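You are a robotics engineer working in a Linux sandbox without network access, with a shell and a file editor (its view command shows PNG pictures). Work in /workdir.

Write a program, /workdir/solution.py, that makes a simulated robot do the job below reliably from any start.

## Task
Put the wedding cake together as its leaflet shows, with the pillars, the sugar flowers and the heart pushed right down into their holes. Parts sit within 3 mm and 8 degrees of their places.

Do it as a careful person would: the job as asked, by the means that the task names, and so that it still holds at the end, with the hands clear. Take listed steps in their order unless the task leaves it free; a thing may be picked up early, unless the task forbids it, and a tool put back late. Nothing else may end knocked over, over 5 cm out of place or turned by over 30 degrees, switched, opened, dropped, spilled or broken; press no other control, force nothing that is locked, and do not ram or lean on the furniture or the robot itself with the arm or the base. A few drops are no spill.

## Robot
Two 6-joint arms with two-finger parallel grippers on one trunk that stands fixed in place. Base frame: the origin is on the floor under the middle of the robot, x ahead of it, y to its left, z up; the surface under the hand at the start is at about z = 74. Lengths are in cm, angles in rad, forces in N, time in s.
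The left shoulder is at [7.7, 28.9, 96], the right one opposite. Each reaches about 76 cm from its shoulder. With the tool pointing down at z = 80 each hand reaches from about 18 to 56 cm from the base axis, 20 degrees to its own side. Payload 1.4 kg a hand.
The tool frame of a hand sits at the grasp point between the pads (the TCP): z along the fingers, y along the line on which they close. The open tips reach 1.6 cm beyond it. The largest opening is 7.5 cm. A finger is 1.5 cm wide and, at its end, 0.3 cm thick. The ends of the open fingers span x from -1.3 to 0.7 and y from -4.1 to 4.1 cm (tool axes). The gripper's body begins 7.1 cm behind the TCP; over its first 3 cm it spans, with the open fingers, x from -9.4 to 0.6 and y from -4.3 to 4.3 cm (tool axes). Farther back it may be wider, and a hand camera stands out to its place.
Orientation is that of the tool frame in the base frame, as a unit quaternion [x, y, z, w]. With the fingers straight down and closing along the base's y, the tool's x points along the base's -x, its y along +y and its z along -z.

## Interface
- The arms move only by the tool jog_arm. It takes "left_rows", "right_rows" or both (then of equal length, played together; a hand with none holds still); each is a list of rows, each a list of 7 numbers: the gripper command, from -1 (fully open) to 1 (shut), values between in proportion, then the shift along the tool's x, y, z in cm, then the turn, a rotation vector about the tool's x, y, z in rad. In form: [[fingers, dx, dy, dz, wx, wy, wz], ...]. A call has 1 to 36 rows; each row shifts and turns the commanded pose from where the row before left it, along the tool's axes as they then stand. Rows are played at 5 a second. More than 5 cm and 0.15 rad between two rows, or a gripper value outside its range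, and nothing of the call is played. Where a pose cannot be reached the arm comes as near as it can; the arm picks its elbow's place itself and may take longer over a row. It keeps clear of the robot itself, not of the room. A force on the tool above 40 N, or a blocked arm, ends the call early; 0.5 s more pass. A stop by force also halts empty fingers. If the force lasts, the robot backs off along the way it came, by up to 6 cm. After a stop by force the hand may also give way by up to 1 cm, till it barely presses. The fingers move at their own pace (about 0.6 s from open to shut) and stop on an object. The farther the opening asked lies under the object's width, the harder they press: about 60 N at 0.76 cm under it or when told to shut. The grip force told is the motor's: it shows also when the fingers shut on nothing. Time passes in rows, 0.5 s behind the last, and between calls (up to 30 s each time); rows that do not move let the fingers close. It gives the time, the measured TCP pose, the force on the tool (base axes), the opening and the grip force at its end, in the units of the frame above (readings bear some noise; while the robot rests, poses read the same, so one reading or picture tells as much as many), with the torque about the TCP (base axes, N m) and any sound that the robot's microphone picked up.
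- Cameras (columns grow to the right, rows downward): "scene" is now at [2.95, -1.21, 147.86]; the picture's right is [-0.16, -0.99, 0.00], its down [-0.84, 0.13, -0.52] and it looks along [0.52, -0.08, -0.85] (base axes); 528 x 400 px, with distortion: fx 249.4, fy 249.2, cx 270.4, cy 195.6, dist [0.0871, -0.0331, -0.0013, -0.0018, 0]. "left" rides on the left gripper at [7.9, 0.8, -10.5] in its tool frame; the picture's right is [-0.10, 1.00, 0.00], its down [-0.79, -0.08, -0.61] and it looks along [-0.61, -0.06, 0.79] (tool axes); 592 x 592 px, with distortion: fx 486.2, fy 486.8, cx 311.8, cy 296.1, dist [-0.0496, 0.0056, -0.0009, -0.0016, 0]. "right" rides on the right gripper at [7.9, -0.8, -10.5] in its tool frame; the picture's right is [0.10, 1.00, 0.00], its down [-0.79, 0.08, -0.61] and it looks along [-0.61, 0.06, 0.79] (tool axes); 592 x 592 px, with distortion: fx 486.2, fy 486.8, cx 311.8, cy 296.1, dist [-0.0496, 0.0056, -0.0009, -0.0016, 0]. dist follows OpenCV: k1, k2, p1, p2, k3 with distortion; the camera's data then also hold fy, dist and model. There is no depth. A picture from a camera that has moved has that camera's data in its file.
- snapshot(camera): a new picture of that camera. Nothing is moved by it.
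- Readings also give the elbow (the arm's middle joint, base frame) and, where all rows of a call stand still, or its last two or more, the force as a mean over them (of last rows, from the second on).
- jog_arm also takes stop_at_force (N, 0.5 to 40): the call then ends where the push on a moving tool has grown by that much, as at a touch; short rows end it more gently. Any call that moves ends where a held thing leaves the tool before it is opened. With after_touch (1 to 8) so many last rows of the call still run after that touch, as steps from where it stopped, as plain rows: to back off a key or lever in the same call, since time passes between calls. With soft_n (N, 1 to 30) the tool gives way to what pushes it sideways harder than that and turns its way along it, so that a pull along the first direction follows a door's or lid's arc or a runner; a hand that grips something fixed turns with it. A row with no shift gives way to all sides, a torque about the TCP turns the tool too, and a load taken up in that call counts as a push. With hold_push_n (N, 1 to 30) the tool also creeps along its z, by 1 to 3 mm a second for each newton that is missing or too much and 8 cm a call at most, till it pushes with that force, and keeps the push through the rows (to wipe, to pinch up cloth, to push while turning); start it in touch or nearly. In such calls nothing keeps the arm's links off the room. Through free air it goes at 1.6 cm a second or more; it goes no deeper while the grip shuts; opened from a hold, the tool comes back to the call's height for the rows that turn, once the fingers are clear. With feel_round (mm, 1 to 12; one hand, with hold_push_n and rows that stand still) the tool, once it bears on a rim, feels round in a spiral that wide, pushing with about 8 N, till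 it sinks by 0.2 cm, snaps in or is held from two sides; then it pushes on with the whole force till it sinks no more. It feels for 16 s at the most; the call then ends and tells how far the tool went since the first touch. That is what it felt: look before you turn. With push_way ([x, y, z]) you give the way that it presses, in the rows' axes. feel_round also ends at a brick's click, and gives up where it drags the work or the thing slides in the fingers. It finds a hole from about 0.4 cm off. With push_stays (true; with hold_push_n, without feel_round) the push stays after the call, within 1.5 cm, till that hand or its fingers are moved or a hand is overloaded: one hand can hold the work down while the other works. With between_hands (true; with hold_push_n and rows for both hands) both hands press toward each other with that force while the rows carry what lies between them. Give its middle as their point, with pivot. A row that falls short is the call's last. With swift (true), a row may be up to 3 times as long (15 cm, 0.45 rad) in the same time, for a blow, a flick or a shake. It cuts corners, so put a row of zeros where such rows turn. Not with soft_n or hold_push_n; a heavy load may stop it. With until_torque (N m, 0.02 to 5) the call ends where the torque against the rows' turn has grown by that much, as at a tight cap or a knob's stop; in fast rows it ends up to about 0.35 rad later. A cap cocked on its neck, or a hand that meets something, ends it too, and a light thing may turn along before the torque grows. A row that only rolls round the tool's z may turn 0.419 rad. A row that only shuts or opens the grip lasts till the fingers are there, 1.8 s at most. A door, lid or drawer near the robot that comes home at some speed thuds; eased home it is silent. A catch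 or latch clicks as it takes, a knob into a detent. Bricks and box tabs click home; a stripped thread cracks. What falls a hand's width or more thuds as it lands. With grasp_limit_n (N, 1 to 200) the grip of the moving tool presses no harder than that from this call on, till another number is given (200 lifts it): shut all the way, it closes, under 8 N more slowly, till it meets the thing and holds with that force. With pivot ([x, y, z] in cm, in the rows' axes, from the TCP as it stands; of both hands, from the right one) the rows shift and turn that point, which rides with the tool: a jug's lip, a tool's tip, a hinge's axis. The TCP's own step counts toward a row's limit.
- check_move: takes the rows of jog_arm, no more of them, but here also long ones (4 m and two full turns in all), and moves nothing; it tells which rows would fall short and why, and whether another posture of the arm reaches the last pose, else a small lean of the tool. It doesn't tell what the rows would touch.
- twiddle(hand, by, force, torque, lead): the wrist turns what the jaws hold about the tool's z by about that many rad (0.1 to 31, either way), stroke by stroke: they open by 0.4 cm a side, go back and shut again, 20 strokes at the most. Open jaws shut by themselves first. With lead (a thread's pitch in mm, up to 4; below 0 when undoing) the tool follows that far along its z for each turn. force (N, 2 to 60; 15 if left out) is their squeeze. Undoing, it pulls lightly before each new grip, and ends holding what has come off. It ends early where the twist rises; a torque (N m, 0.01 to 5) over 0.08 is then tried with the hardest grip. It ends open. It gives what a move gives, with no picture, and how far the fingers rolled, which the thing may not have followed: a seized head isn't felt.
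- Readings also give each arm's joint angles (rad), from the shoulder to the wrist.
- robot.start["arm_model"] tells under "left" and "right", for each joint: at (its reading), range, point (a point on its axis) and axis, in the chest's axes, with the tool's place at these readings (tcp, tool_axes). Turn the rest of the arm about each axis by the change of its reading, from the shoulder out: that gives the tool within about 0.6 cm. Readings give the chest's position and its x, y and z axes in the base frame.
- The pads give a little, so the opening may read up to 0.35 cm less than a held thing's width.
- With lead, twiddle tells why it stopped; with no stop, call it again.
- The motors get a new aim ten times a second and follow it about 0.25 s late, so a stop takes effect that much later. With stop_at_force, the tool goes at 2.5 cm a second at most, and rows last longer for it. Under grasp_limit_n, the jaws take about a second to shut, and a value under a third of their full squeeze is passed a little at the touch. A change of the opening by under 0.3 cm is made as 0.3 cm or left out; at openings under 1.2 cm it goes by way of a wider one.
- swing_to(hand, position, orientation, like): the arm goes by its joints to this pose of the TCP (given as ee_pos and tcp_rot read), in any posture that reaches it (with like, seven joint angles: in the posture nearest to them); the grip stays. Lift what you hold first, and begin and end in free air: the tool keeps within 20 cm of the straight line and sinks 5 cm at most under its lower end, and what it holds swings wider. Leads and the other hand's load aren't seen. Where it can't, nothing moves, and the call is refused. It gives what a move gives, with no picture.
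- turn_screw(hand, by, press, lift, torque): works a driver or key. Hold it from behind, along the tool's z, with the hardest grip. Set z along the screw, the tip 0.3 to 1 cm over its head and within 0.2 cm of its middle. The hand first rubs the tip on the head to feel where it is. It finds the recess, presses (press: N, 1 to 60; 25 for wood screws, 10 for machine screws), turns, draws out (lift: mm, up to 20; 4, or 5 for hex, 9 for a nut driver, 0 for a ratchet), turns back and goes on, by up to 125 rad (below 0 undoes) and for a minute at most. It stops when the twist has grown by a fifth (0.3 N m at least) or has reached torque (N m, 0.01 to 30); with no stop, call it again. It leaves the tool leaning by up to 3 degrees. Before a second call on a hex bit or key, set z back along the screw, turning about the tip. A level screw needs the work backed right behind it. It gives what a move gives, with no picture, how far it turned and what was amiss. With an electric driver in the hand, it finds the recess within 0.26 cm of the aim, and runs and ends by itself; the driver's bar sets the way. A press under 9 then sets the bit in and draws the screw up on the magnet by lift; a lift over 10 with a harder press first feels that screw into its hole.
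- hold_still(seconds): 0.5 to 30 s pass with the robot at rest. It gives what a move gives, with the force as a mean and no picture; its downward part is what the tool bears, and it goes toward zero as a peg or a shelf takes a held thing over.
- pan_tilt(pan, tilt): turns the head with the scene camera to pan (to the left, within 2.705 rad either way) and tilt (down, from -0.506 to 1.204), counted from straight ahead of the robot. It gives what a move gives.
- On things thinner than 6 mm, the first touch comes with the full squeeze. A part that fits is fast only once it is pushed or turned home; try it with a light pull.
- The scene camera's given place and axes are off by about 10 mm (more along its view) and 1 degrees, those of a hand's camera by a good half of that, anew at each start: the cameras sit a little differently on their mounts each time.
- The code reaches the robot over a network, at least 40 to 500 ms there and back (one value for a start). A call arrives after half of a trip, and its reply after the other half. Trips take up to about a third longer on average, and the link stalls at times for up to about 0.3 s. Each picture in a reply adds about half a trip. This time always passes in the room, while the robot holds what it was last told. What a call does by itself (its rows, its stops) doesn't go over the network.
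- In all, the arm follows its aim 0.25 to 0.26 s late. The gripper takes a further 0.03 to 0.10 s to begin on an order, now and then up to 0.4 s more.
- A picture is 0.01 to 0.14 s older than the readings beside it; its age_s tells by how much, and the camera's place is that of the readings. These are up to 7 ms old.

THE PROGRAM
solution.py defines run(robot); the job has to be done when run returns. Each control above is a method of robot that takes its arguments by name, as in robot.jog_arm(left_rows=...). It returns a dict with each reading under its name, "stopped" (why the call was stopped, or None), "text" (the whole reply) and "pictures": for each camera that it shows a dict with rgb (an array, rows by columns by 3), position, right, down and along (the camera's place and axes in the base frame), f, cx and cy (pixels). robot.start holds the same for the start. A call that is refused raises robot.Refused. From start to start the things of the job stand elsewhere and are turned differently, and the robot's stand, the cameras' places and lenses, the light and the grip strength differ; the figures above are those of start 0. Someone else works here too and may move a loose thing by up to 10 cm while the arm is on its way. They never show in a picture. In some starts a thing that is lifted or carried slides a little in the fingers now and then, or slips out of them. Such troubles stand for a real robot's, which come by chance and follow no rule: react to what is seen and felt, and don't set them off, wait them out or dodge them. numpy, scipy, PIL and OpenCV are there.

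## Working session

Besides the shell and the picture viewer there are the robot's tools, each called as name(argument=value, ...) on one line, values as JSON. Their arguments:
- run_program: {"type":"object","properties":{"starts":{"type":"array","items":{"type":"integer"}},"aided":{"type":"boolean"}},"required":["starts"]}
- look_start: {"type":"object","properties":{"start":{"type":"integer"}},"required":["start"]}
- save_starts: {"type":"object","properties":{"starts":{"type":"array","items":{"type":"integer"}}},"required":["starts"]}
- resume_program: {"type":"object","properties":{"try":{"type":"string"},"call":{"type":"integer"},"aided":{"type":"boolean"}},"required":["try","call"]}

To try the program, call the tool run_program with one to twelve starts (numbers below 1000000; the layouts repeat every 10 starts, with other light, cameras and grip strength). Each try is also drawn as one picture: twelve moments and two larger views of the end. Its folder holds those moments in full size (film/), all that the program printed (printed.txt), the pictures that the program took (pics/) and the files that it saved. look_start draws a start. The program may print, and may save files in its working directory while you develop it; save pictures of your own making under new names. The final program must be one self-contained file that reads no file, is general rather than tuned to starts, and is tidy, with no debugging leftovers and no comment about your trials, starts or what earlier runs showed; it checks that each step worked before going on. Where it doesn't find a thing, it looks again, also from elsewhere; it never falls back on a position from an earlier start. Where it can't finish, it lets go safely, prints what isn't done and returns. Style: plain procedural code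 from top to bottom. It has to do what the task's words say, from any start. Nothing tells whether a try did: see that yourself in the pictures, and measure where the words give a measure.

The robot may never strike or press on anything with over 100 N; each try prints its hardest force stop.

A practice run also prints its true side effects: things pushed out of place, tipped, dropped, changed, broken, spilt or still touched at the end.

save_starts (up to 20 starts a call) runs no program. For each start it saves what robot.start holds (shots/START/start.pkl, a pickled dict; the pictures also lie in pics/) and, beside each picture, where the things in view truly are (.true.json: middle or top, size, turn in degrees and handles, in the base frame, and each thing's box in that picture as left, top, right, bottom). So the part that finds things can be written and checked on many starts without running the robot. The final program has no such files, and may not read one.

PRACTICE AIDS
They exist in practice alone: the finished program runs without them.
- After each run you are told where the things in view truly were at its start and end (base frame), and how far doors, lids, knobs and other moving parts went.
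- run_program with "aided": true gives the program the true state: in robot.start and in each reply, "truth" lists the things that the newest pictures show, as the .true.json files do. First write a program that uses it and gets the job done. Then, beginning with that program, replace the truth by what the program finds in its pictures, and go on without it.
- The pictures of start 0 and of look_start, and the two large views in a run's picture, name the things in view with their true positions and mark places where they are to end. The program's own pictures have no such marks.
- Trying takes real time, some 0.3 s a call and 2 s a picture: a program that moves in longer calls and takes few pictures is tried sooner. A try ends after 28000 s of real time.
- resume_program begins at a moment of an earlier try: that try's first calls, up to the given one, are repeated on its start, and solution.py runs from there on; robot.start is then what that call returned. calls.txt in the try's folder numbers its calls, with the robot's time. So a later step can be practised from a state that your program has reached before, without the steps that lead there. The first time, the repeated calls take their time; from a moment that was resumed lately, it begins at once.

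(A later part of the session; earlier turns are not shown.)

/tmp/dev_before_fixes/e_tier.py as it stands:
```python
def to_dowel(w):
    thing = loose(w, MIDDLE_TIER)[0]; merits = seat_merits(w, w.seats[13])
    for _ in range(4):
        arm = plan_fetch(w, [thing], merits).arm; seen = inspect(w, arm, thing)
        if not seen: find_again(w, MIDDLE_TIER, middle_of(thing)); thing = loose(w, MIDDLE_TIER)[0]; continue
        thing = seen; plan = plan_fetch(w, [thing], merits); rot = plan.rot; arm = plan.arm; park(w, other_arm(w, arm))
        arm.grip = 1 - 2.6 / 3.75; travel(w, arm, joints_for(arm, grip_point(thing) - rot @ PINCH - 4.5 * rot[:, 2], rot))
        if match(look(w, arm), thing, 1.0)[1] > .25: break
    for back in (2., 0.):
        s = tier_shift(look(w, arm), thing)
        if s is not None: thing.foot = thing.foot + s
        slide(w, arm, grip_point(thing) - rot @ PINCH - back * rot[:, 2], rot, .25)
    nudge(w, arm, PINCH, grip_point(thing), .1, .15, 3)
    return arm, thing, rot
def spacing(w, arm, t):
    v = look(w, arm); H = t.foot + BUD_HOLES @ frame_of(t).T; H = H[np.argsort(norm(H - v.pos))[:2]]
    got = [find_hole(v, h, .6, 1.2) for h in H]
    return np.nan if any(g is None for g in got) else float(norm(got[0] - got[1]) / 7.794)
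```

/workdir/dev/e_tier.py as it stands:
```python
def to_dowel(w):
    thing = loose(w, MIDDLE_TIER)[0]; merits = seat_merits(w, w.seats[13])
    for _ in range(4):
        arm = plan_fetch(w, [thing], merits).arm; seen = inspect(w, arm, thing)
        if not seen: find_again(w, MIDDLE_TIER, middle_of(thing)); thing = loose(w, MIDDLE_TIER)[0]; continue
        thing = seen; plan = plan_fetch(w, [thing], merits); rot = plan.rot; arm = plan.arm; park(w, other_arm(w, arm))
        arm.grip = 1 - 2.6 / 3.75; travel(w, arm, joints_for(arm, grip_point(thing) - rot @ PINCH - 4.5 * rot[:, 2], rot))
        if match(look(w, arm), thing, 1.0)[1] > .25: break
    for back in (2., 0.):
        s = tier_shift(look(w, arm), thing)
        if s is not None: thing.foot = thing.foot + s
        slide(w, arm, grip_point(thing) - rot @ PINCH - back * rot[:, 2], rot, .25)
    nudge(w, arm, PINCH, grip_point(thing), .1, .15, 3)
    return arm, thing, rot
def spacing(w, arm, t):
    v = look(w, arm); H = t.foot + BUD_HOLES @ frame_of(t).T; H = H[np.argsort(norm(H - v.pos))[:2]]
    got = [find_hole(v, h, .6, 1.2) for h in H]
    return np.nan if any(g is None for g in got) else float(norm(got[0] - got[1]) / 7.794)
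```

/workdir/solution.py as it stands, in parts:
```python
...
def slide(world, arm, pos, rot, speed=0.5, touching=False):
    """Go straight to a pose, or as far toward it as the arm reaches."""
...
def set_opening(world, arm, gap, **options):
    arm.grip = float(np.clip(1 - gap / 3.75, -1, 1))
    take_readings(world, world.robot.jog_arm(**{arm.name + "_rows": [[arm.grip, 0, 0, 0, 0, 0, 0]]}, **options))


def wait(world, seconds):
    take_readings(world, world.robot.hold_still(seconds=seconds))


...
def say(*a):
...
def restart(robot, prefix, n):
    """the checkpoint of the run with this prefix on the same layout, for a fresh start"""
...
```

```bash
cd /workdir; grep -hE '^T [23]|dent' runs/050_*/log.txt | grep -A1 '^T' | grep -v '^--' | paste - - | cut -c1-100; echo; for d in runs/051_*; do echo "-- $d"; grep '^L' $d/log.txt | awk '{print $2,$3,$4,$6,$7,$8,$9,"d"$11}' | awk '{split($3,a,"/");split($7,b,"/"); if (b[2]>4.5 || a[2]>12) print; else printf "%s:%s ", $1,$7}' ; echo; done | cut -c1-260; grep -h '^  pinch' runs/052*/log.txt; grep -hE '^LIM|^  shut|^  open' runs/046*/log.txt | cut -c1-90 | head -0
```

```text
T 3.00 0 5 first 2.00 1.17/5.7 last 5.70 0.94/5.7 0.94/6.6	  dent 0.81
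T 2.90 0 5 first 2.00 1.17/6.1 last 5.70 0.92/6.4 0.94/6.5	  dent 1.20
T 2.80 0 5 first 2.60 1.03/3.7 last 6.30 1.02/2.6 1.02/2.7	  dent 1.01
T 2.90 0 10 first 2.60 1.00/6.0 last 6.20 0.93/7.6 0.93/8.1	  dent 0.90
T 3.00 0 5 first 2.20 1.15/4.8 last 8.80 0.97/6.1 0.97/5.3	  dent 0.20
T 2.90 0 5 first 2.70 1.04/4.4 last 9.20 1.04/3.6 1.04/3.6	  dent 0.16
T 2.80 0 5 first 2.70 1.04/4.3 last 9.00 1.04/2.7 1.04/3.1	  dent 0.50
T 2.90 0 10 first 2.10 1.12/18.5 last 8.40 0.97/6.7 0.97/7.2	  dent 0.49
T 3.00 0 5 first 2.00 1.15/5.8 last 6.90 0.94/6.9 0.94/6.9	  dent 0.92
T 2.90 0 5 first 2.10 1.14/5.4 last 7.00 0.91/6.4 0.91/7.1	  dent 2.37
T 2.80 0 5 first 2.60 1.06/2.3 last 7.40 1.06/1.6 1.06/2.5	  dent 2.38
T 2.90 0 10 first 2.20 0.72/8.0 last 7.20 0.58/12.0 0.58/12.1	  dent nan

-- runs/051_start51
1:1.14/0.6 2:1.08/2.1 3 2.28 1.16/3.9 1.13/2.5 1.12/1.6 0.92/43.8 0.95/5.9 d0
1 1.66 1.12/31.2 1.09/2.2 1.09/2.6 1.09/1.7 1.09/1.9 d0
2:1.03/2.8 3:1.07/1.8 1:1.09/1.2 2:1.03/2.8 3:0.98/4.1 1:1.10/0.7 2:1.08/2.0 3:1.07/1.9 1 2.06 1.09/28.7 1.04/2.0 1.04/2.0 1.04/2.3 1.04/2.5 d0
2:1.01/3.0 3:0.97/4.3 1:1.07/2.0 2:1.03/2.6 3:1.07/2.6 4:1.06/2.7 4 1.76 1.15/4.4 1.12/3.1 0.96/18.0 0.92/5.2 0.94/6.6 d1
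4:1.07/1.8 
-- runs/051_start53
1:1.14/0.6 2:1.08/2.8 3:1.08/1.9 1:1.07/1.6 2:1.10/0.8 3:1.03/3.7 1:1.14/0.6 2:1.01/3.8 3 1.52 1.17/2.6 1.09/19.7 0.97/3.8 0.99/4.7 1.00/5.2 d-1
1:1.08/2.7 2:1.07/1.8 3:1.07/1.9 1:1.10/2.0 2:1.08/2.3 3 1.89 0.97/3.9 0.99/3.9 1.00/5.0 1.00/4.9 1.00/5.0 d-0
1:1.08/1.3 2:1.04/2.9 3:1.08/1.8 4:1.07/2.4 4 1.77 1.16/4.1 1.12/2.7 0.91/3.1 0.96/5.4 0.97/5.9 d-0
4:1.05/2.7 
-- runs/051_start55
1:1.14/0.8 2:1.08/2.1 3 2.28 0.87/24.0 0.81/19.4 0.80/19.2 0.80/18.6 0.80/18.9 d7
1 1.71 0.82/46.5 0.88/5.8 0.79/36.2 0.68/29.4 0.64/27.0 d18

-- runs/051_start56
1:1.08/2.0 2:1.04/2.2 3 2.27 1.01/5.1 1.01/4.6 1.01/4.7 1.01/4.9 1.01/5.1 d-0
1:1.04/2.9 2 2.05 1.15/1.3 0.86/31.8 0.76/25.7 0.72/24.3 0.72/23.1 d13

-- runs/051_start58
1:1.15/0.7 2:1.01/4.2 3:1.03/3.9 1:1.09/1.7 2:1.10/1.5 3:1.03/3.7 1:1.14/0.6 2:1.08/2.0 3:1.06/2.5 1:1.08/2.1 2:1.02/3.7 3:1.08/1.8 1:1.10/1.8 2:1.08/2.7 3:1.04/2.9 1:1.04/3.7 2:1.03/2.8 3:1.08/1.9 4:1.07/2.6 4 1.78 1.15/4.4 1.12/3.1 1.01/22.7 0.91/4.7 0.94/6.
4 2.14 0.86/33.0 0.76/26.4 0.73/25.0 0.72/24.7 0.71/24.0 d17

-- runs/051_start59
1:1.09/0.8 2:1.02/2.9 3:1.07/2.2 1:1.06/1.7 2:1.09/1.6 3:1.07/2.1 1:1.10/1.2 2 2.21 0.98/4.7 0.98/5.1 0.98/5.0 0.98/5.1 0.98/5.0 d-0
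3 1.58 0.98/3.7 0.98/4.5 0.99/4.8 0.99/5.0 0.99/4.7 d-0
1:1.07/2.4 2:1.01/3.7 3:1.02/3.0 1:1.14/0.4 2:1.09/1.6 3 1.89 0.98/4.7 0.98/5.0 0.98/5.4 0.98/5.5 0.98/4.6 d-0
1:1.07/1.9 2 1.57 1.01/36.3 1.02/3.1 1.02/3.1 1.02/3.3 1.02/3.3 d-0
3:1.06/2.2 4:1.01/4.0 4 1.71 1.15/2.6 1.10/22.2 0.96/3.7 0.98/4.6 0.98/5.1 d-0
4 2.18 0.96/4.0 0.98/4.8 0.98/5.2 0.98/4.4 0.98/4.7 d-0

  pinch 0.97/3.3 1.01/4.5 1.01/4.6 1.01/4.5 1.01/4.2 1.01/4.4 1.01/4.7
  pinch 1.13/2.4 0.90/2.8 0.94/5.8 0.94/5.5 0.94/5.8 0.94/6.0 0.94/6.3
  pinch 1.16/4.0 1.13/2.9 1.00/17.9 0.97/5.9 0.97/6.4 0.97/6.4 0.97/6.3
  pinch 1.03/3.4 1.03/3.9 1.03/3.7 1.03/3.4 1.03/4.0 1.03/4.1 1.03/3.9
  pinch 1.13/5.7 1.08/3.2 1.08/2.7 0.97/23.4 0.89/18.0
  pinch 1.13/3.2 0.97/17.6 0.92/5.1 0.95/5.8 0.95/6.4 0.95/6.2 0.95/5.7
  pinch 0.99/4.4 0.99/4.9 1.01/5.1 1.01/5.2 1.01/5.6 1.01/5.2 1.01/5.0
  pinch 1.17/3.6 1.09/22.7 0.96/3.5 0.99/5.4 0.99/5.7 0.99/5.1 0.99/5.6
  pinch 1.15/5.8 1.10/2.8 1.09/2.9 1.08/2.5 0.92/18.2 0.88/16.9
  pinch 0.90/27.7 0.82/23.5
  pinch 0.94/16.9 0.89/4.0 0.90/5.3 0.90/5.3 0.90/5.1 0.90/5.1 0.90/4.7
  pinch 1.07/3.8 1.06/4.2 1.07/4.3 1.07/3.6 1.06/4.1 1.06/3.3 1.07/3.3
  pinch 1.17/4.9 1.14/3.8 1.12/2.9 1.05/20.7 0.93/4.3 0.97/6.1 0.97/6.4
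  pinch 1.08/1.8 1.08/2.2 1.08/2.1 1.08/2.6 1.08/2.2 1.08/2.4 1.08/2.8
  pinch 1.17/4.2 1.14/2.6 1.01/18.0 0.96/4.6 0.99/6.5 0.99/6.2 0.99/5.8
  pinch 1.15/2.7 0.91/24.1 0.96/5.5 0.96/6.4 0.96/6.3 0.96/6.3 0.96/6.3
  pinch 0.88/30.5
  pinch 0.88/17.8
  pinch 0.91/20.9 0.75/5.0 0.81/7.4 0.81/7.8 0.81/7.7 0.81/7.6 0.81/7.6
  pinch 1.16/5.9 1.10/3.5 1.08/2.7 0.94/20.7 0.90/6.2 0.92/8.2 0.92/7.4
  pinch 0.98/17.7 0.96/4.7 0.96/5.1 0.96/4.8 0.96/5.0 0.96/5.2 0.96/5.9
  pinch 1.03/3.2 1.03/3.5 1.03/3.4 1.03/3.4 1.03/3.2 1.03/3.3 1.03/3.1
  pinch 1.18/3.2 1.03/18.0 0.99/3.7 0.99/4.3 0.99/4.4 0.99/4.4 0.99/3.9
  pinch 0.99/3.6 1.03/4.5 1.03/4.5 1.03/4.3 1.03/4.4 1.03/4.0 1.03/3.9
  pinch 1.18/3.9 1.10/23.2 0.95/4.3 0.99/5.3 0.99/5.8 0.99/5.3 0.99/5.4
  pinch 1.16/5.3 1.12/2.7 1.08/1.5 0.88/18.2
  pinch 1.12/2.9 0.92/4.2 0.92/5.5 0.92/5.4 0.92/5.3 0.92/5.6 0.92/5.6
```

```bash
cd /workdir; cat > dev/e41.py <<'E'
def run(robot):
    w = restart(robot, '047', 13); arm, thing, rot = to_dowel(w)
    gf = lambda: '%.2f/%.1f' % (arm.gap, arm.squeeze)
    s0 = spacing(w, arm, thing); dent = 0
    say('keys', list(w.robot.snapshot(camera='left').keys()), list(w.robot.check_move(left_rows=[[0, 0, 0, 0, 0, 0, 0]]).keys()) if 0 else '')
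    for i in range(18):
        a, L = ((2.95, 5), (1.78, 5), (1.78, 4))[i % 3]
        set_opening(w, arm, a - 1.2 * max(dent, 0)); wait(w, 1.0); g = arm.gap
        set_opening(w, arm, 0, grasp_limit_n=L); r = [gf()]; F = [0, arm.squeeze]; g1 = arm.gap
        while len(F) < 7:
            if arm.squeeze > 13 and (arm.gap < 0.9 or F[-2] > 13): r.append('BAD'); break
            if len(F) > 2 and max(F[-2:]) < 13 and arm.gap < g1 + .05 and g1 < 1.11: break
            if max(F) < 13 and 1.04 < arm.gap < g1 - .055: r.append('risky'); break
            if len(F) > 3 and max(F[-2:]) < 13 and arm.gap < 1.03: break
            wait(w, .5); F.append(arm.squeeze); r.append(gf())
        if max(F) > 13 or arm.gap < .96:
            set_opening(w, arm, 2.6); wait(w, 2); d = 1 - spacing(w, arm, thing) / s0; r.append('dent %.0f' % (100 * d)); dent = d if d == d and d > .02 else dent
        say('L', L, g, *r)
        if dent > .12: break
    arm.grip = 1 - 2.8 / 3.75; slide(w, arm, arm.pos - 5 * rot[:, 2], rot, .3)
E
./mk dev/e_tier.py dev/e41.py; cat mk; python3 -c "import ast;ast.parse(open('solution.py').read())"
```

```text
#!/bin/bash
cd /workdir; cat dev/c1_kin.py dev/c15_parts.py $(python3 -c "import glob;print(*sorted(glob.glob('dev/c[2-9]*_*.py'),key=lambda f:f.replace('_','!')))") dev/x_dev.py "$@" dev/z_end.py > /workdir/solution.py; python3 -m py_compile solution.py; rm -f v/a.png
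```

run_program(starts=[50,51,52,53,56,57,58,59], aided=true)

```text
start 50: the program ran to its end; ended at 52 s after 28 calls; force stops 0; side effects: cake mid broken; picture: runs/053_start50/film.png
truly, at the start (base frame, cm): bottom cake tier middle [53.3, -3.4, 78.1], turned -90.0 degrees; middle cake tier middle [59.9, 18.2, 78.7], turned -178.0 degrees; top cake tier middle [45.4, 23.3, 76.6], turned -170.0 degrees; cake pillar middle [42.8, 34.1, 80.7], turned -94.0 degrees; pillar collar middle [38.7, 12.3, 74.8], turned 71.0 degrees; cake pillar middle [48.8, 33.7, 80.7], turned -94.0 degrees; pillar collar middle [37.6, 23.2, 74.8], turned 8.0 degrees; cake pillar middle [54.8, 33.3, 80.7], turned -94.0 degrees; pillar collar middle [32.5, 21.8, 74.8], turned -141.0 degrees; sugar rose middle [46.5, -48.7, 76.1], turned 143.0 degrees; sugar rose middle [57.9, -33.7, 76.1], turned 170.0 degrees; sugar rose middle [38.6, -54.9, 76.2], turned -23.0 degrees; sugar rose middle [35.1, 2.2, 76.2], turned -28.0 degrees; sugar rose middle [55.8, -38.5, 75.0], turned -112.0 degrees; sugar rose middle [47.3, -56.7, 76.2], turned -161.0 degrees; sugar rosebud middle [33.5, -33.8, 76.0], turned 93.0 degrees
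truly, at the end (base frame, cm): bottom cake tier middle [53.3, -3.4, 78.1], turned -90.0 degrees; middle cake tier middle [59.9, 18.2, 78.7], turned -178.0 degrees; top cake tier middle [45.4, 23.3, 76.6], turned -170.0 degrees; cake pillar middle [42.8, 34.1, 80.7], turned -94.0 degrees; pillar collar middle [38.7, 12.3, 74.8], turned 71.0 degrees; cake pillar middle [48.8, 33.7, 80.7], turned -94.0 degrees; pillar collar middle [37.6, 23.2, 74.8], turned 8.0 degrees; cake pillar middle [54.8, 33.3, 80.7], turned -94.0 degrees; pillar collar middle [32.5, 21.8, 74.8], turned -141.0 degrees; sugar rose middle [46.5, -48.7, 76.1], turned 143.0 degrees; sugar rose middle [57.9, -33.7, 76.1], turned 170.0 degrees; sugar rose middle [38.6, -54.9, 76.2], turned -23.0 degrees; sugar rose middle [35.1, 2.2, 76.2], turned -28.0 degrees; sugar rose middle [55.8, -38.5, 75.0], turned -112.0 degrees; sugar rose middle [47.3, -56.7, 76.2], turned -161.0 degrees; sugar rosebud middle [33.5, -33.8, 76.0], turned 93.0 degrees

start 51: the program ran to its end; ended at 180 s after 126 calls; force stops 0; side effects: cake mid broken; picture: runs/053_start51/film.png
truly, at the start (base frame, cm): bottom cake tier middle [45.5, 5.0, 78.1], turned -90.0 degrees; middle cake tier middle [47.9, 28.4, 78.7], turned -82.0 degrees; top cake tier middle [41.3, 53.0, 76.6], turned 126.0 degrees; cake pillar middle [39.5, 41.5, 80.7], turned -90.0 degrees; pillar collar middle [26.9, 19.5, 74.8], turned -71.0 degrees; cake pillar middle [45.5, 41.5, 80.7], turned -90.0 degrees; pillar collar middle [28.1, 29.5, 74.8], turned -43.0 degrees; cake pillar middle [51.5, 41.5, 80.7], turned -90.0 degrees; pillar collar middle [50.3, 52.8, 74.8], turned 134.0 degrees; sugar rose middle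 [28.6, 6.7, 76.2], turned -82.0 degrees; sugar rose middle [32.1, -9.5, 75.0], turned 161.0 degrees; sugar rose middle [31.2, -41.6, 76.2], turned 49.0 degrees; sugar rose middle [51.6, -28.2, 76.0], turned -44.0 degrees; sugar rose middle [34.6, -37.6, 76.2], turned 50.0 degrees; sugar rose middle [49.6, -25.5, 76.1], turned 111.0 degrees; sugar rosebud middle [27.8, -14.9, 76.1], turned 177.0 degrees
truly, at the end (base frame, cm): bottom cake tier middle [45.5, 5.0, 78.1], turned -90.0 degrees; middle cake tier middle [47.7, 28.4, 78.7], turned -83.0 degrees; top cake tier middle [41.3, 53.0, 76.6], turned 126.0 degrees; cake pillar middle [39.5, 41.5, 80.7], turned -90.0 degrees; pillar collar middle [26.9, 19.5, 74.8], turned -71.0 degrees; cake pillar middle [45.5, 41.5, 80.7], turned -90.0 degrees; pillar collar middle [28.1, 29.5, 74.8], turned -43.0 degrees; cake pillar middle [51.5, 41.5, 80.7], turned -90.0 degrees; pillar collar middle [50.3, 52.8, 74.8], turned 134.0 degrees; sugar rose middle [28.6, 6.7, 76.2], turned -82.0 degrees; sugar rose middle [32.1, -9.5, 75.0], turned 161.0 degrees; sugar rose middle [31.2, -41.6, 76.2], turned 49.0 degrees; sugar rose middle [51.6, -28.2, 76.0], turned -44.0 degrees; sugar rose middle [34.6, -37.6, 76.2], turned 50.0 degrees; sugar rose middle [49.6, -25.5, 76.1], turned 111.0 degrees; sugar rosebud middle [27.8, -14.9, 76.1], turned 177.0 degrees

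start 52: the program ran to its end; ended at 179 s after 128 calls; force stops 0; side effects: cake mid broken; picture: runs/053_start52/film.png
truly, at the start (base frame, cm): bottom cake tier middle [45.5, -5.0, 78.1], turned -90.0 degrees; middle cake tier middle [54.3, 17.5, 78.7], turned -75.0 degrees; top cake tier middle [39.0, 44.4, 76.6], turned -39.0 degrees; cake pillar middle [44.7, 33.6, 80.7], turned -94.0 degrees; pillar collar middle [28.5, 3.5, 74.8], turned -63.0 degrees; cake pillar middle [50.7, 33.1, 80.7], turned -94.0 degrees; pillar collar middle [27.7, -13.3, 74.8], turned -153.0 degrees; cake pillar middle [56.7, 32.7, 80.7], turned -94.0 degrees; pillar collar middle [37.6, 23.7, 74.8], turned -106.0 degrees; sugar rose middle [28.5, -42.4, 76.2], turned -42.0 degrees; sugar rose middle [51.3, -49.3, 76.2], turned 26.0 degrees; sugar rose middle [29.4, -50.6, 76.1], turned -25.0 degrees; sugar rose middle [26.7, -19.2, 76.2], turned -113.0 degrees; sugar rose middle [43.6, -55.1, 75.3], turned -152.0 degrees; sugar rose middle [43.8, -49.7, 76.2], turned 21.0 degrees; sugar rosebud middle [27.0, -37.7, 76.0], turned 91.0 degrees
truly, at the end (base frame, cm): bottom cake tier middle [45.5, -5.0, 78.1], turned -90.0 degrees; middle cake tier middle [54.0, 16.9, 78.7], turned -79.0 degrees; top cake tier middle [39.0, 44.4, 76.6], turned -39.0 degrees; cake pillar middle [44.7, 33.6, 80.7], turned -94.0 degrees; pillar collar middle [28.5, 3.5, 74.8], turned -63.0 degrees; cake pillar middle [50.7, 33.1, 80.7], turned -94.0 degrees; pillar collar middle [27.7, -13.3, 74.8], turned -153.0 degrees; cake pillar middle [56.7, 32.7, 80.7], turned -94.0 degrees; pillar collar middle [37.6, 23.7, 74.8], turned -106.0 degrees; sugar rose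 middle [28.5, -42.4, 76.2], turned -42.0 degrees; sugar rose middle [51.3, -49.3, 76.2], turned 26.0 degrees; sugar rose middle [29.4, -50.6, 76.1], turned -25.0 degrees; sugar rose middle [26.7, -19.2, 76.2], turned -113.0 degrees; sugar rose middle [43.6, -55.1, 75.3], turned -152.0 degrees; sugar rose middle [43.8, -49.7, 76.2], turned 21.0 degrees; sugar rosebud middle [27.0, -37.7, 76.0], turned 91.0 degrees

start 53: the program ran to its end; ended at 216 s after 137 calls; force stops 0; side effects: cake mid broken; picture: runs/053_start53/film.png
truly, at the start (base frame, cm): bottom cake tier middle [45.5, -5.0, 78.1], turned -90.0 degrees; middle cake tier middle [50.0, 17.9, 78.7], turned -71.0 degrees; top cake tier middle [31.9, 24.1, 76.6], turned -147.0 degrees; cake pillar middle [37.3, 36.9, 80.7], turned -97.0 degrees; pillar collar middle [62.3, 21.3, 74.8], turned -114.0 degrees; cake pillar middle [43.2, 36.2, 80.7], turned -97.0 degrees; pillar collar middle [32.2, 10.3, 74.8], turned 9.0 degrees; cake pillar middle [49.2, 35.6, 80.7], turned -97.0 degrees; pillar collar middle [29.9, 35.9, 74.8], turned 8.0 degrees; sugar rose middle [49.6, -43.0, 76.2], turned 149.0 degrees; sugar rose middle [50.2, -24.1, 76.2], turned -104.0 degrees; sugar rose middle [28.6, -50.0, 75.0], turned -96.0 degrees; sugar rose middle [27.5, 4.6, 76.2], turned -7.0 degrees; sugar rose middle [32.9, -42.2, 76.1], turned 58.0 degrees; sugar rose middle [43.8, -28.0, 77.0], turned -90.0 degrees; sugar rosebud middle [28.7, -4.0, 76.1], turned -23.0 degrees
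truly, at the end (base frame, cm): bottom cake tier middle [45.5, -5.0, 78.1], turned -90.0 degrees; middle cake tier middle [50.0, 18.1, 78.7], turned -73.0 degrees; top cake tier middle [31.9, 24.1, 76.6], turned -147.0 degrees; cake pillar middle [37.3, 36.9, 80.7], turned -97.0 degrees; cake pillar middle [43.2, 36.2, 80.7], turned -97.0 degrees; pillar collar middle [32.2, 10.3, 74.8], turned 9.0 degrees; cake pillar middle [49.2, 35.6, 80.7], turned -97.0 degrees; pillar collar middle [29.9, 35.9, 74.8], turned 8.0 degrees; sugar rose middle [49.6, -43.0, 76.2], turned 149.0 degrees; sugar rose middle [50.2, -24.1, 76.2], turned -104.0 degrees; sugar rose middle [28.6, -50.0, 75.0], turned -96.0 degrees; sugar rose middle [27.5, 4.6, 76.2], turned -7.0 degrees; sugar rose middle [32.9, -42.2, 76.1], turned 58.0 degrees; sugar rose middle [43.8, -28.0, 77.0], turned -90.0 degrees; sugar rosebud middle [28.7, -4.0, 76.1], turned -23.0 degrees; sugar rosebud middle [41.6, -50.2, 76.0], turned -54.0 degrees

start 56: the program ran to its end; ended at 83 s after 54 calls; force stops 0; side effects: cake mid broken; picture: runs/053_start56/film.png
truly, at the start (base frame, cm): bottom cake tier middle [49.3, 6.1, 78.1], turned -90.0 degrees; middle cake tier middle [63.0, 28.4, 78.7], turned -179.0 degrees; top cake tier middle [49.8, 24.4, 76.6], turned 62.0 degrees; cake pillar middle [36.1, 37.4, 80.7], turned -88.0 degrees; pillar collar middle [31.5, 29.7, 74.8], turned -158.0 degrees; cake pillar middle [42.1, 37.7, 80.7], turned -88.0 degrees; pillar collar middle [37.5, 24.1, 74.8], turned 128.0 degrees; cake pillar middle [48.1, 37.9, 80.7], turned -88.0 degrees; pillar collar middle [30.2, 13.3, 74.8], turned -157.0 degrees; sugar rose middle [32.3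, 6.9, 76.2], turned 127.0 degrees; sugar rose middle [48.2, -36.0, 75.3], turned -177.0 degrees; sugar rose middle [27.6, -26.1, 76.2], turned 63.0 degrees; sugar rose middle [45.5, -10.3, 76.2], turned -50.0 degrees; sugar rose middle [28.0, -14.4, 76.2], turned -105.0 degrees; sugar rose middle [49.7, -29.3, 75.0], turned -101.0 degrees; sugar rosebud middle [31.4, -0.1, 76.1], turned 132.0 degrees
truly, at the end (base frame, cm): bottom cake tier middle [49.3, 6.1, 78.1], turned -90.0 degrees; middle cake tier middle [62.9, 28.4, 78.7], turned -178.0 degrees; top cake tier middle [49.8, 24.4, 76.6], turned 62.0 degrees; cake pillar middle [36.1, 37.4, 80.7], turned -88.0 degrees; pillar collar middle [31.5, 29.7, 74.8], turned -158.0 degrees; cake pillar middle [42.1, 37.7, 80.7], turned -88.0 degrees; pillar collar middle [37.5, 24.1, 74.8], turned 128.0 degrees; cake pillar middle [48.1, 37.9, 80.7], turned -88.0 degrees; pillar collar middle [30.2, 13.3, 74.8], turned -157.0 degrees; sugar rose middle [32.3, 6.9, 76.2], turned 127.0 degrees; sugar rose middle [48.2, -36.0, 75.3], turned -177.0 degrees; sugar rose middle [27.6, -26.1, 76.2], turned 63.0 degrees; sugar rose middle [45.5, -10.3, 76.2], turned -50.0 degrees; sugar rose middle [28.0, -14.4, 76.2], turned -105.0 degrees; sugar rose middle [49.7, -29.3, 75.0], turned -101.0 degrees; sugar rosebud middle [31.4, -0.1, 76.1], turned 132.0 degrees

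start 57: the program ran to its end; ended at 218 s after 134 calls; force stops 0; side effects: cake mid broken; picture: runs/053_start57/film.png
truly, at the start (base frame, cm): bottom cake tier middle [50.5, -10.0, 78.1], turned -90.0 degrees; middle cake tier middle [62.8, 11.8, 78.7], turned -82.0 degrees; top cake tier middle [40.9, 16.7, 76.6], turned 132.0 degrees; cake pillar middle [55.4, 30.8, 80.7], turned -107.0 degrees; pillar collar middle [34.4, -11.3, 74.8], turned -151.0 degrees; pillar collar middle [47.0, 27.5, 74.8], turned -179.0 degrees; pillar collar middle [31.9, 18.3, 74.8], turned -123.0 degrees; sugar rose middle [54.5, -51.9, 76.2], turned -64.0 degrees; sugar rose middle [50.3, -25.3, 75.3], turned 56.0 degrees; sugar rose middle [32.5, -40.5, 76.2], turned 63.0 degrees; sugar rose middle [55.0, -25.1, 76.2], turned -8.0 degrees; sugar rose middle [30.7, -47.3, 76.2], turned -67.0 degrees; sugar rose middle [54.8, -37.5, 76.2], turned 79.0 degrees; sugar rosebud middle [35.4, -52.5, 76.1], turned 131.0 degrees; sugar rosebud middle [47.0, -58.1, 76.0], turned 108.0 degrees; sugar rosebud middle [33.0, -23.2, 76.0], turned 155.0 degrees
truly, at the end (base frame, cm): bottom cake tier middle [50.5, -10.0, 78.1], turned -90.0 degrees; middle cake tier middle [62.7, 11.7, 78.7], turned -83.0 degrees; top cake tier middle [40.9, 16.7, 76.6], turned 132.0 degrees; cake pillar middle [55.4, 30.8, 80.7], turned -107.0 degrees; pillar collar middle [34.4, -11.3, 74.8], turned -151.0 degrees; pillar collar middle [47.0, 27.5, 74.8], turned -179.0 degrees; pillar collar middle [31.9, 18.3, 74.8], turned -123.0 degrees; sugar rose middle [54.5, -51.9, 76.2], turned -64.0 degrees; sugar rose middle [50.3, -25.3, 75.3], turned 56.0 degrees;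 sugar rose middle [32.5, -40.5, 76.2], turned 63.0 degrees; sugar rose middle [55.0, -25.1, 76.2], turned -8.0 degrees; sugar rose middle [30.7, -47.3, 76.2], turned -67.0 degrees; sugar rose middle [54.8, -37.5, 76.2], turned 79.0 degrees; sugar rosebud middle [35.4, -52.5, 76.1], turned 131.0 degrees; sugar rosebud middle [47.0, -58.1, 76.0], turned 108.0 degrees; sugar rosebud middle [33.0, -23.2, 76.0], turned 155.0 degrees

start 58: the program ran to its end; ended at 164 s after 110 calls; force stops 0; side effects: cake mid broken; picture: runs/053_start58/film.png
truly, at the start (base frame, cm): bottom cake tier middle [45.5, 0.0, 78.1], turned -90.0 degrees; middle cake tier middle [60.3, 20.8, 78.7], turned 1.0 degrees; top cake tier middle [36.4, 37.5, 76.6], turned -75.0 degrees; cake pillar middle [48.1, 41.0, 80.7], turned -106.0 degrees; pillar collar middle [29.3, 13.7, 74.8], turned -113.0 degrees; pillar collar middle [38.2, 27.0, 74.8], turned 25.0 degrees; cake pillar middle [59.6, 37.7, 80.7], turned -106.0 degrees; pillar collar middle [28.3, 29.6, 74.8], turned -126.0 degrees; sugar rose middle [39.1, -19.7, 77.0], turned 34.0 degrees; sugar rose middle [50.6, -19.4, 76.2], turned 98.0 degrees; sugar rose middle [26.8, -36.4, 76.2], turned 91.0 degrees; sugar rose middle [32.6, -46.6, 76.2], turned -152.0 degrees; sugar rose middle [39.4, -44.8, 76.2], turned 169.0 degrees; sugar rose middle [28.3, -31.0, 76.2], turned -180.0 degrees; sugar rosebud middle [49.8, -35.4, 76.0], turned -69.0 degrees; sugar rosebud middle [29.9, -13.5, 76.0], turned 121.0 degrees
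truly, at the end (base frame, cm): bottom cake tier middle [45.5, 0.0, 78.1], turned -90.0 degrees; middle cake tier middle [60.2, 20.9, 78.7], turned 4.0 degrees; top cake tier middle [36.4, 37.5, 76.6], turned -75.0 degrees; cake pillar middle [48.1, 41.0, 80.7], turned -106.0 degrees; pillar collar middle [29.3, 13.7, 74.8], turned -113.0 degrees; cake pillar middle [53.8, 39.4, 80.7], turned -106.0 degrees; pillar collar middle [38.2, 27.0, 74.8], turned 25.0 degrees; cake pillar middle [59.6, 37.7, 80.7], turned -106.0 degrees; pillar collar middle [28.3, 29.6, 74.8], turned -126.0 degrees; sugar rose middle [39.1, -19.7, 77.0], turned 34.0 degrees; sugar rose middle [50.6, -19.4, 76.2], turned 98.0 degrees; sugar rose middle [26.8, -36.4, 76.2], turned 91.0 degrees; sugar rose middle [32.6, -46.6, 76.2], turned -152.0 degrees; sugar rose middle [39.4, -44.8, 76.2], turned 169.0 degrees; sugar rose middle [28.3, -31.0, 76.2], turned -180.0 degrees; sugar rosebud middle [49.8, -35.4, 76.0], turned -69.0 degrees

start 59: the program ran to its end; ended at 153 s after 100 calls; force stops 0; side effects: cake mid broken; picture: runs/053_start59/film.png
truly, at the start (base frame, cm): bottom cake tier middle [45.5, 0.0, 78.1], turned -90.0 degrees; middle cake tier middle [48.5, 21.1, 78.7], turned 86.0 degrees; top cake tier middle [46.5, 46.3, 76.6], turned -103.0 degrees; cake pillar middle [40.9, 37.2, 80.7], turned -96.0 degrees; pillar collar middle [28.3, 43.3, 74.8], turned 23.0 degrees; cake pillar middle [46.8, 36.6, 80.7], turned -96.0 degrees; pillar collar middle [29.3, 17.8, 74.8], turned -54.0 degrees; cake pillar middle [52.8, 36.0, 80.7], turned -96.0 degrees; pillar collar middle [35.6, 16.6, 74.8], turned -68.0 degrees; sugar rose middle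 [27.6, -10.5, 76.2], turned -29.0 degrees; sugar rose middle [25.3, -28.1, 76.2], turned -44.0 degrees; sugar rose middle [50.9, -31.7, 75.3], turned 120.0 degrees; sugar rose middle [43.0, -15.3, 76.2], turned -2.0 degrees; sugar rose middle [32.1, -44.8, 76.2], turned 162.0 degrees; sugar rosebud middle [27.7, -1.8, 76.1], turned 39.0 degrees; sugar rosebud middle [31.8, -41.6, 76.0], turned 177.0 degrees
truly, at the end (base frame, cm): bottom cake tier middle [45.5, 0.0, 78.1], turned -90.0 degrees; middle cake tier middle [48.4, 21.0, 78.7], turned 88.0 degrees; top cake tier middle [46.5, 46.3, 76.6], turned -103.0 degrees; cake pillar middle [40.9, 37.2, 80.7], turned -96.0 degrees; pillar collar middle [28.3, 43.3, 74.8], turned 23.0 degrees; cake pillar middle [46.8, 36.6, 80.7], turned -96.0 degrees; pillar collar middle [29.3, 17.8, 74.8], turned -54.0 degrees; cake pillar middle [52.8, 36.0, 80.7], turned -96.0 degrees; pillar collar middle [35.6, 16.6, 74.8], turned -68.0 degrees; sugar rose middle [27.6, -10.5, 76.2], turned -29.0 degrees; sugar rose middle [25.3, -28.1, 76.2], turned -44.0 degrees; sugar rose middle [50.9, -31.7, 75.3], turned 120.0 degrees; sugar rose middle [43.0, -15.3, 76.2], turned -2.0 degrees; sugar rose middle [32.1, -44.8, 76.2], turned 162.0 degrees; sugar rose middle [50.2, -23.6, 76.2], turned 1.0 degrees; sugar rosebud middle [27.7, -1.8, 76.1], turned 39.0 degrees
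```

```bash
cd /workdir; grep -h keys runs/053_start50/log.txt; for d in runs/053_*; do echo "-- $d"; grep '^L' $d/log.txt | cut -c3-; done
```

```text
keys (stopped text taken truth pictures) 
-- runs/053_start50
5 2.98 1.15/3.6 0.93/16.9 0.68/36.7 BAD dent 19
-- runs/053_start51
5 2.93 1.14/5.9 1.09/3.3 0.96/21.1 0.83/46.2 BAD dent 7
5 1.58 0.94/1.9 0.95/2.3 dent 7
4 1.66 1.02/7.0 0.97/4.2
5 2.86 1.04/5.8 0.98/3.1
5 1.69 1.06/3.8 0.94/24.7 0.79/17.5 BAD dent 7
4 1.58 0.95/2.4 0.95/3.2 dent 7
5 2.95 0.94/19.1 0.85/4.5 0.86/4.7 dent 7
5 1.57 0.82/30.1 BAD dent 8
4 1.58 1.03/3.4 1.01/1.9
5 2.88 1.03/3.4 0.89/23.4 BAD dent 8
5 1.55 0.92/2.5 0.92/3.1 dent 8
4 1.62 0.92/21.4 0.74/3.4 0.80/6.1 dent 10
5 2.90 0.84/21.3 BAD dent 10
5 1.61 0.86/21.3 BAD dent 11
4 1.63 0.97/6.0 0.92/4.1 dent 10
5 2.92 0.74/35.7 BAD dent 12
-- runs/053_start52
5 2.95 1.05/2.6 1.05/2.8
5 1.76 1.17/6.3 1.12/3.6 1.05/24.4 0.89/4.9 0.93/6.6 dent 2
4 1.76 1.06/3.0 1.05/2.8
5 2.95 1.15/5.4 1.11/3.2 0.92/16.5 0.92/5.7 0.92/6.1 dent 3
5 1.62 1.06/2.6 1.06/2.0
4 1.76 1.14/5.1 1.11/2.7 1.09/2.2 0.85/3.1 dent 3
5 2.86 1.08/7.8 1.02/4.4
5 1.73 0.97/39.1 0.79/28.5 BAD dent 8
4 1.59 0.81/32.5 BAD dent 9
5 2.88 1.05/4.1 1.02/2.5
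5 1.66 1.03/5.3 0.99/3.2
4 1.69 1.06/3.8 1.03/2.3
5 2.82 0.97/7.1 0.94/4.3 dent 8
5 1.63 1.00/6.0 0.96/4.3
4 1.66 1.02/5.1 0.97/2.6
5 2.88 1.05/4.0 0.93/26.4 0.78/17.7 BAD dent 9
5 1.57 0.89/41.7 BAD dent 9
4 1.63 0.99/6.4 0.94/4.3 dent 9
-- runs/053_start53
5 2.92 1.14/6.6 1.10/3.6 1.00/22.5 0.88/16.1 BAD dent 2
5 1.89 1.01/2.5 1.01/2.7
4 1.72 1.10/5.5 1.08/2.8
5 2.96 1.13/3.5 0.95/15.7 0.95/5.2 0.95/5.7 dent 2
5 1.85 1.03/1.7 1.03/2.2
4 1.74 1.12/4.8 1.08/2.4 0.91/18.2 0.85/4.6 0.87/6.5 dent 6
5 2.87 0.94/18.9 0.81/5.4 0.85/6.8 dent 8
5 1.64 1.00/5.9 0.96/4.4
4 1.65 1.01/5.3 0.97/3.3
5 2.86 1.01/4.1 0.95/29.1 0.78/21.3 BAD dent 8
5 1.68 0.91/17.6 0.81/6.2 0.83/7.4 dent 9
4 1.73 0.87/19.9 BAD dent 9
5 2.92 0.78/32.3 BAD dent 10
5 1.65 0.97/3.7 0.81/24.1 BAD dent 10
4 1.56 0.86/38.8 BAD dent 10
5 2.90 0.83/22.2 BAD dent 10
5 1.59 0.83/21.5 BAD dent 10
4 1.59 0.85/22.8 BAD dent 10
-- runs/053_start56
5 2.95 1.01/2.6 1.04/3.5
5 1.73 1.12/5.2 1.08/2.7 0.90/18.9 0.86/4.5 0.90/6.2 dent 6
4 1.58 0.79/30.9 BAD dent 11
5 2.84 0.97/2.5 0.76/22.9 BAD dent 11
5 1.66 0.79/17.3 BAD dent 13
-- runs/053_start57
5 2.94 1.15/6.3 1.12/4.0 0.94/20.8 0.91/7.0 0.94/7.0 dent 2
5 1.65 1.01/2.1 1.01/2.8
4 1.71 0.94/39.7 0.77/28.6 BAD dent 8
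5 2.87 0.98/4.4 0.88/30.8 BAD dent 8
5 1.57 0.88/43.3 BAD dent 8
4 1.57 0.88/43.9 BAD dent 11
5 2.62 0.84/19.5 BAD dent 11
5 1.57 0.88/44.0 BAD dent 11
4 1.57 0.84/22.9 BAD dent 10
5 2.87 0.80/25.3 BAD dent 10
5 1.65 0.84/21.3 BAD dent 11
4 1.61 0.80/23.0 BAD dent 12
5 2.87 0.80/27.8 BAD dent 12
5 1.57 0.84/45.7 BAD dent 12
4 1.54 0.80/43.0 BAD dent 12
5 2.90 0.80/20.6 BAD dent 12
5 1.68 0.77/26.4 BAD dent 11
4 1.65 0.77/52.6 BAD dent 11
-- runs/053_start58
5 2.94 1.14/6.3 1.09/2.9 0.94/20.3 0.90/6.3 0.91/7.4 dent 3
5 1.61 1.04/2.7 1.04/2.4
4 1.74 1.12/4.1 1.09/2.8 0.89/19.1 BAD dent 4
5 2.87 1.08/7.7 1.02/4.0
5 1.72 1.10/5.1 1.06/2.7
4 1.76 1.12/3.1 1.10/2.5 0.88/16.3 BAD dent 3
5 2.88 1.08/7.3 1.03/4.1
5 1.72 1.10/4.9 1.07/2.5
4 1.69 1.10/5.9 1.06/3.6
5 2.94 1.12/4.2 0.98/22.9 0.86/4.6 0.90/6.2 dent 4
5 1.61 0.98/2.3 0.98/2.6
4 1.69 1.08/5.7 1.03/3.4
5 2.93 1.10/4.2 1.02/26.2 0.82/49.8 BAD dent 10
5 1.69 1.03/3.3 0.82/21.2 BAD dent 10
4 1.61 0.94/42.2 0.72/30.1 BAD dent 15
-- runs/053_start59
5 2.96 1.15/4.7 1.10/3.1 0.88/3.1 dent 1
5 1.90 1.02/2.4 1.02/2.2
4 1.73 1.14/5.4 1.09/2.9 0.98/24.2 0.86/25.3 BAD dent 9
5 2.91 0.88/22.4 BAD dent 9
5 1.65 1.02/6.3 0.98/4.2
4 1.66 1.02/5.5 0.98/2.7
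5 2.88 0.91/20.3 0.78/5.8 0.82/7.1 dent 11
5 1.62 0.85/23.0 BAD dent 12
4 1.62 0.91/42.2 0.85/3.6 0.86/3.9 dent 12
5 2.86 0.99/4.3 0.96/2.7
5 1.70 0.83/23.4 BAD dent 12
4 1.58 0.88/41.0 BAD dent 12
5 2.90 0.90/18.3 0.67/38.0 BAD dent 21
```

```bash
cd /workdir; for d in runs/047_*; do grep -h LAYOUT $d/log.txt; grep '^C' $d/log.txt | sed 's/(up.*later/ up/; s/) (/ /g; s/[()]//g' | awk '{printf "  %s: %s/%.0f %s/%.0f %s/%.0f %s/%.0f s%.0f d%.0f%s\n",$2,$3,$4,$5,$6,$7,$8,$9,$10,$12,$NF, ($13=="up"? " slip "$(NF-2):"")}' | head -5; done; ls runs/048*/log.txt; head -c 1500 runs/048*/log.txt | head -20 | cut -c1-150
```

```text
LAYOUT 0 0.02 7.50
  Traceback: most/0 call/0 /0 /0 s0 d0
LAYOUT 1 0.04 200
  1.10: 1.15/0 1.15/0 1.14/0 1.14/0 s8 d8
LAYOUT 2 0.06 7.50
  1.10: 1.19/7 1.12/4 1.09/2 1.09/2 s9 d0
  1.00: 1.11/17 1.03/2 1.05/2 1.05/3 s11 d0
  0.93: 1.02/2 1.03/3 1.03/3 1.03/3 s12 d0
  0.86: 1.06/5 1.05/3 1.03/3 1.03/3 s12 d1
  0.80: 1.03/4 1.03/3 1.03/3 1.03/4 s13 d6 slip -0.86
LAYOUT 3 0.08 200
  1.10: 1.10/0 1.10/0 1.10/0 1.10/0 s11 d11
LAYOUT 4 0.10 7.50
  1.10: 1.76/0 0.90/42 1.12/0 1.12/0 s8 d8
  1.00: 1.04/9 0.97/5 0.94/4 0.94/4 s21 d6 slip 0.09
  0.93: 1.04/9 0.97/5 0.94/4 0.94/3 s18 d5 slip 0.16
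  0.86: 1.04/9 0.94/6 0.94/4 0.90/3 s18 d5 slip -0.81
  0.80: 1.22/0 0.97/6 0.94/4 0.90/6 s20 d6 slip 0.02
LAYOUT 5 0.12 200
  1.10: 1.12/0 1.12/0 1.11/0 1.11/0 s10 d10
  1.00: 1.02/1 1.02/1 1.02/1 1.02/1 s13 d10
  0.93: 0.97/8 0.92/5 0.91/4 0.91/4 s20 d11 slip 0.03
  0.86: 0.95/8 0.89/5 0.89/5 0.88/5 s21 d3 slip 0.01
  0.80: 0.84/27 0.89/7 0.87/5 0.87/5 s15 d-3 slip 0.01
LAYOUT 6 0.14 7.50
  1.10: 1.76/0 0.83/41 1.12/0 1.12/0 s100 d10
  1.00: 0.97/48 1.01/0 1.01/1 1.01/0 s14 d12
  0.93: 1.22/0 0.94/6 0.90/4 0.86/4 s21 d10 slip -0.07
  0.86: 0.94/10 0.86/6 0.86/6 0.86/5 s21 d9 slip 0.11
  0.80: 1.15/0 1.12/3 0.83/7 0.83/6 s22 d8 slip -0.01
LAYOUT 7 0.16 200
  1.10: 1.15/0 1.15/1 1.15/0 1.15/0 s10 d10
  1.00: 1.01/1 1.01/1 1.01/1 1.01/1 s15 d12
  0.93: 0.98/7 0.91/5 0.91/4 0.91/4 s23 d13 slip 0.10
  0.86: 0.98/10 0.91/6 0.88/5 0.88/5 s-35 d100 slip -0.26
LAYOUT 8 0.18 7.50
  1.10: 1.16/22 1.13/0 1.13/0 1.13/0 s7 d7
  1.00: 1.04/11 0.96/6 0.94/4 0.92/4 s19 d4 slip -0.66
  0.93: 1.02/10 0.94/5 0.91/4 0.90/3 s16 d3
  0.86: 1.21/0 0.95/7 0.91/5 0.89/4 s18 d3 slip -0.67
  0.80: 0.98/12 0.91/7 0.88/5 0.86/5 s19 d2 slip 0.01
LAYOUT 9 0.20 200
  1.10: 1.14/4 1.10/3 1.09/2 1.09/2 s8 d0
  1.00: 1.10/6 1.06/4 1.02/4 1.02/4 s12 d-8 slip -1.03
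  0.93: 1.06/11 0.98/7 0.96/7 0.96/6 s11 d-12 slip 0.02
  0.86: 0.98/17 0.67/57 0.88/0 0.88/0 s25 d25
runs/048_start54/log.txt
runs/048_start55/log.txt
runs/048_start59/log.txt
==> runs/048_start54/log.txt <==
check None None ['stopped', 'text', 'every row is in reach', 'truth', 'pictures']
check None None ['stopped', 'text', 'every row is in reach', 'truth', 'pictures']
snap None None ['stopped', 'text', 'taken', 'truth', 'pictures']
snap None None ['stopped', 'text', 'taken', 'truth', 'pictures']
200 7.5 7.49 -> 1.1 0.9:1.12/0 end 4.6
200 2.6 2.59 -> 1.1 1.4:1.12/0 end 5.1
200 2.2 2.2 -> 0.9 1.4:1.01/0 end 5.1
200 1.5 1.48 -> 0.9 1.4:0.97/0 end 5.1
200 0.9 0.97 -> 0.8 1.4:0.76/0 end 5.0
200 2.6 2.56 -> 2.45 0.9:2.56/0 end 4.6
200 2.6 2.56 -> 0 1.4:0.00/40 end 5.1
7.5 7.5 7.49 -> 1.1 1.4:5.72/0 2.7:3.92/0 3.9:2.12/0 5.1:1.51/0 end 5.1
7.5 2.6 2.59 -> 1.1 0.9:1.58/0 2.1:1.30/0 3.3:1.58/1 4.5:1.30/0 end 4.5
7.5 2.2 2.2 -> 0.9 1.3:0.76/0 end 5.0
7.5 1.5 1.48 -> 0.9 0.9:1.04/0 end 4.6
7.5 0.9 1.04 -> 0.8 1.4:0.86/0 end 5.0
7.5 2.6 2.66 -> 2.45 1.4:2.34/0 end 5.0
7.5 2.6 2.66 -> 0 0.9:1.66/0 2.1:0.00/20 end 4.5
```

```bash
cd /workdir; cat > dev/e42.py <<'E'
def run(robot):
    w = restart(robot, '047', 13); arm, thing, rot = to_dowel(w)
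    gf = lambda: '%.2f/%.1f' % (arm.gap, arm.squeeze)
    s0 = spacing(w, arm, thing); dent = 0
    rnd = np.random.default_rng(int(abs(w.cake[1]) * 1000))
    for L in (8, 10, 12, 14, 17):
      for a in rnd.permutation([1.7, 2.3, 3.0, 4.5]):
        set_opening(w, arm, a); wait(w, .5); g = arm.gap; t0 = w.reply['time_s']
        set_opening(w, arm, 0, grasp_limit_n=L); r = ['%.1fs' % (w.reply['time_s'] - t0), gf()]; F = [0, arm.squeeze]
        while len(F) < 6:
            if arm.squeeze > 13 and (arm.gap < 0.9 or F[-2] > 13): r.append('BAD'); break
            wait(w, .5); F.append(arm.squeeze); r.append(gf())
        set_opening(w, arm, 2.6); wait(w, 2); d = 1 - spacing(w, arm, thing) / s0; r.append('dent %.0f' % (100 * d))
        say('L', L, g, *r)
        if not d < .13: break
      else: continue
      break
    arm.grip = 1 - 2.8 / 3.75; slide(w, arm, arm.pos - 5 * rot[:, 2], rot, .3)
E
./mk dev/e_tier.py dev/e42.py
```

```text
(no output)
```

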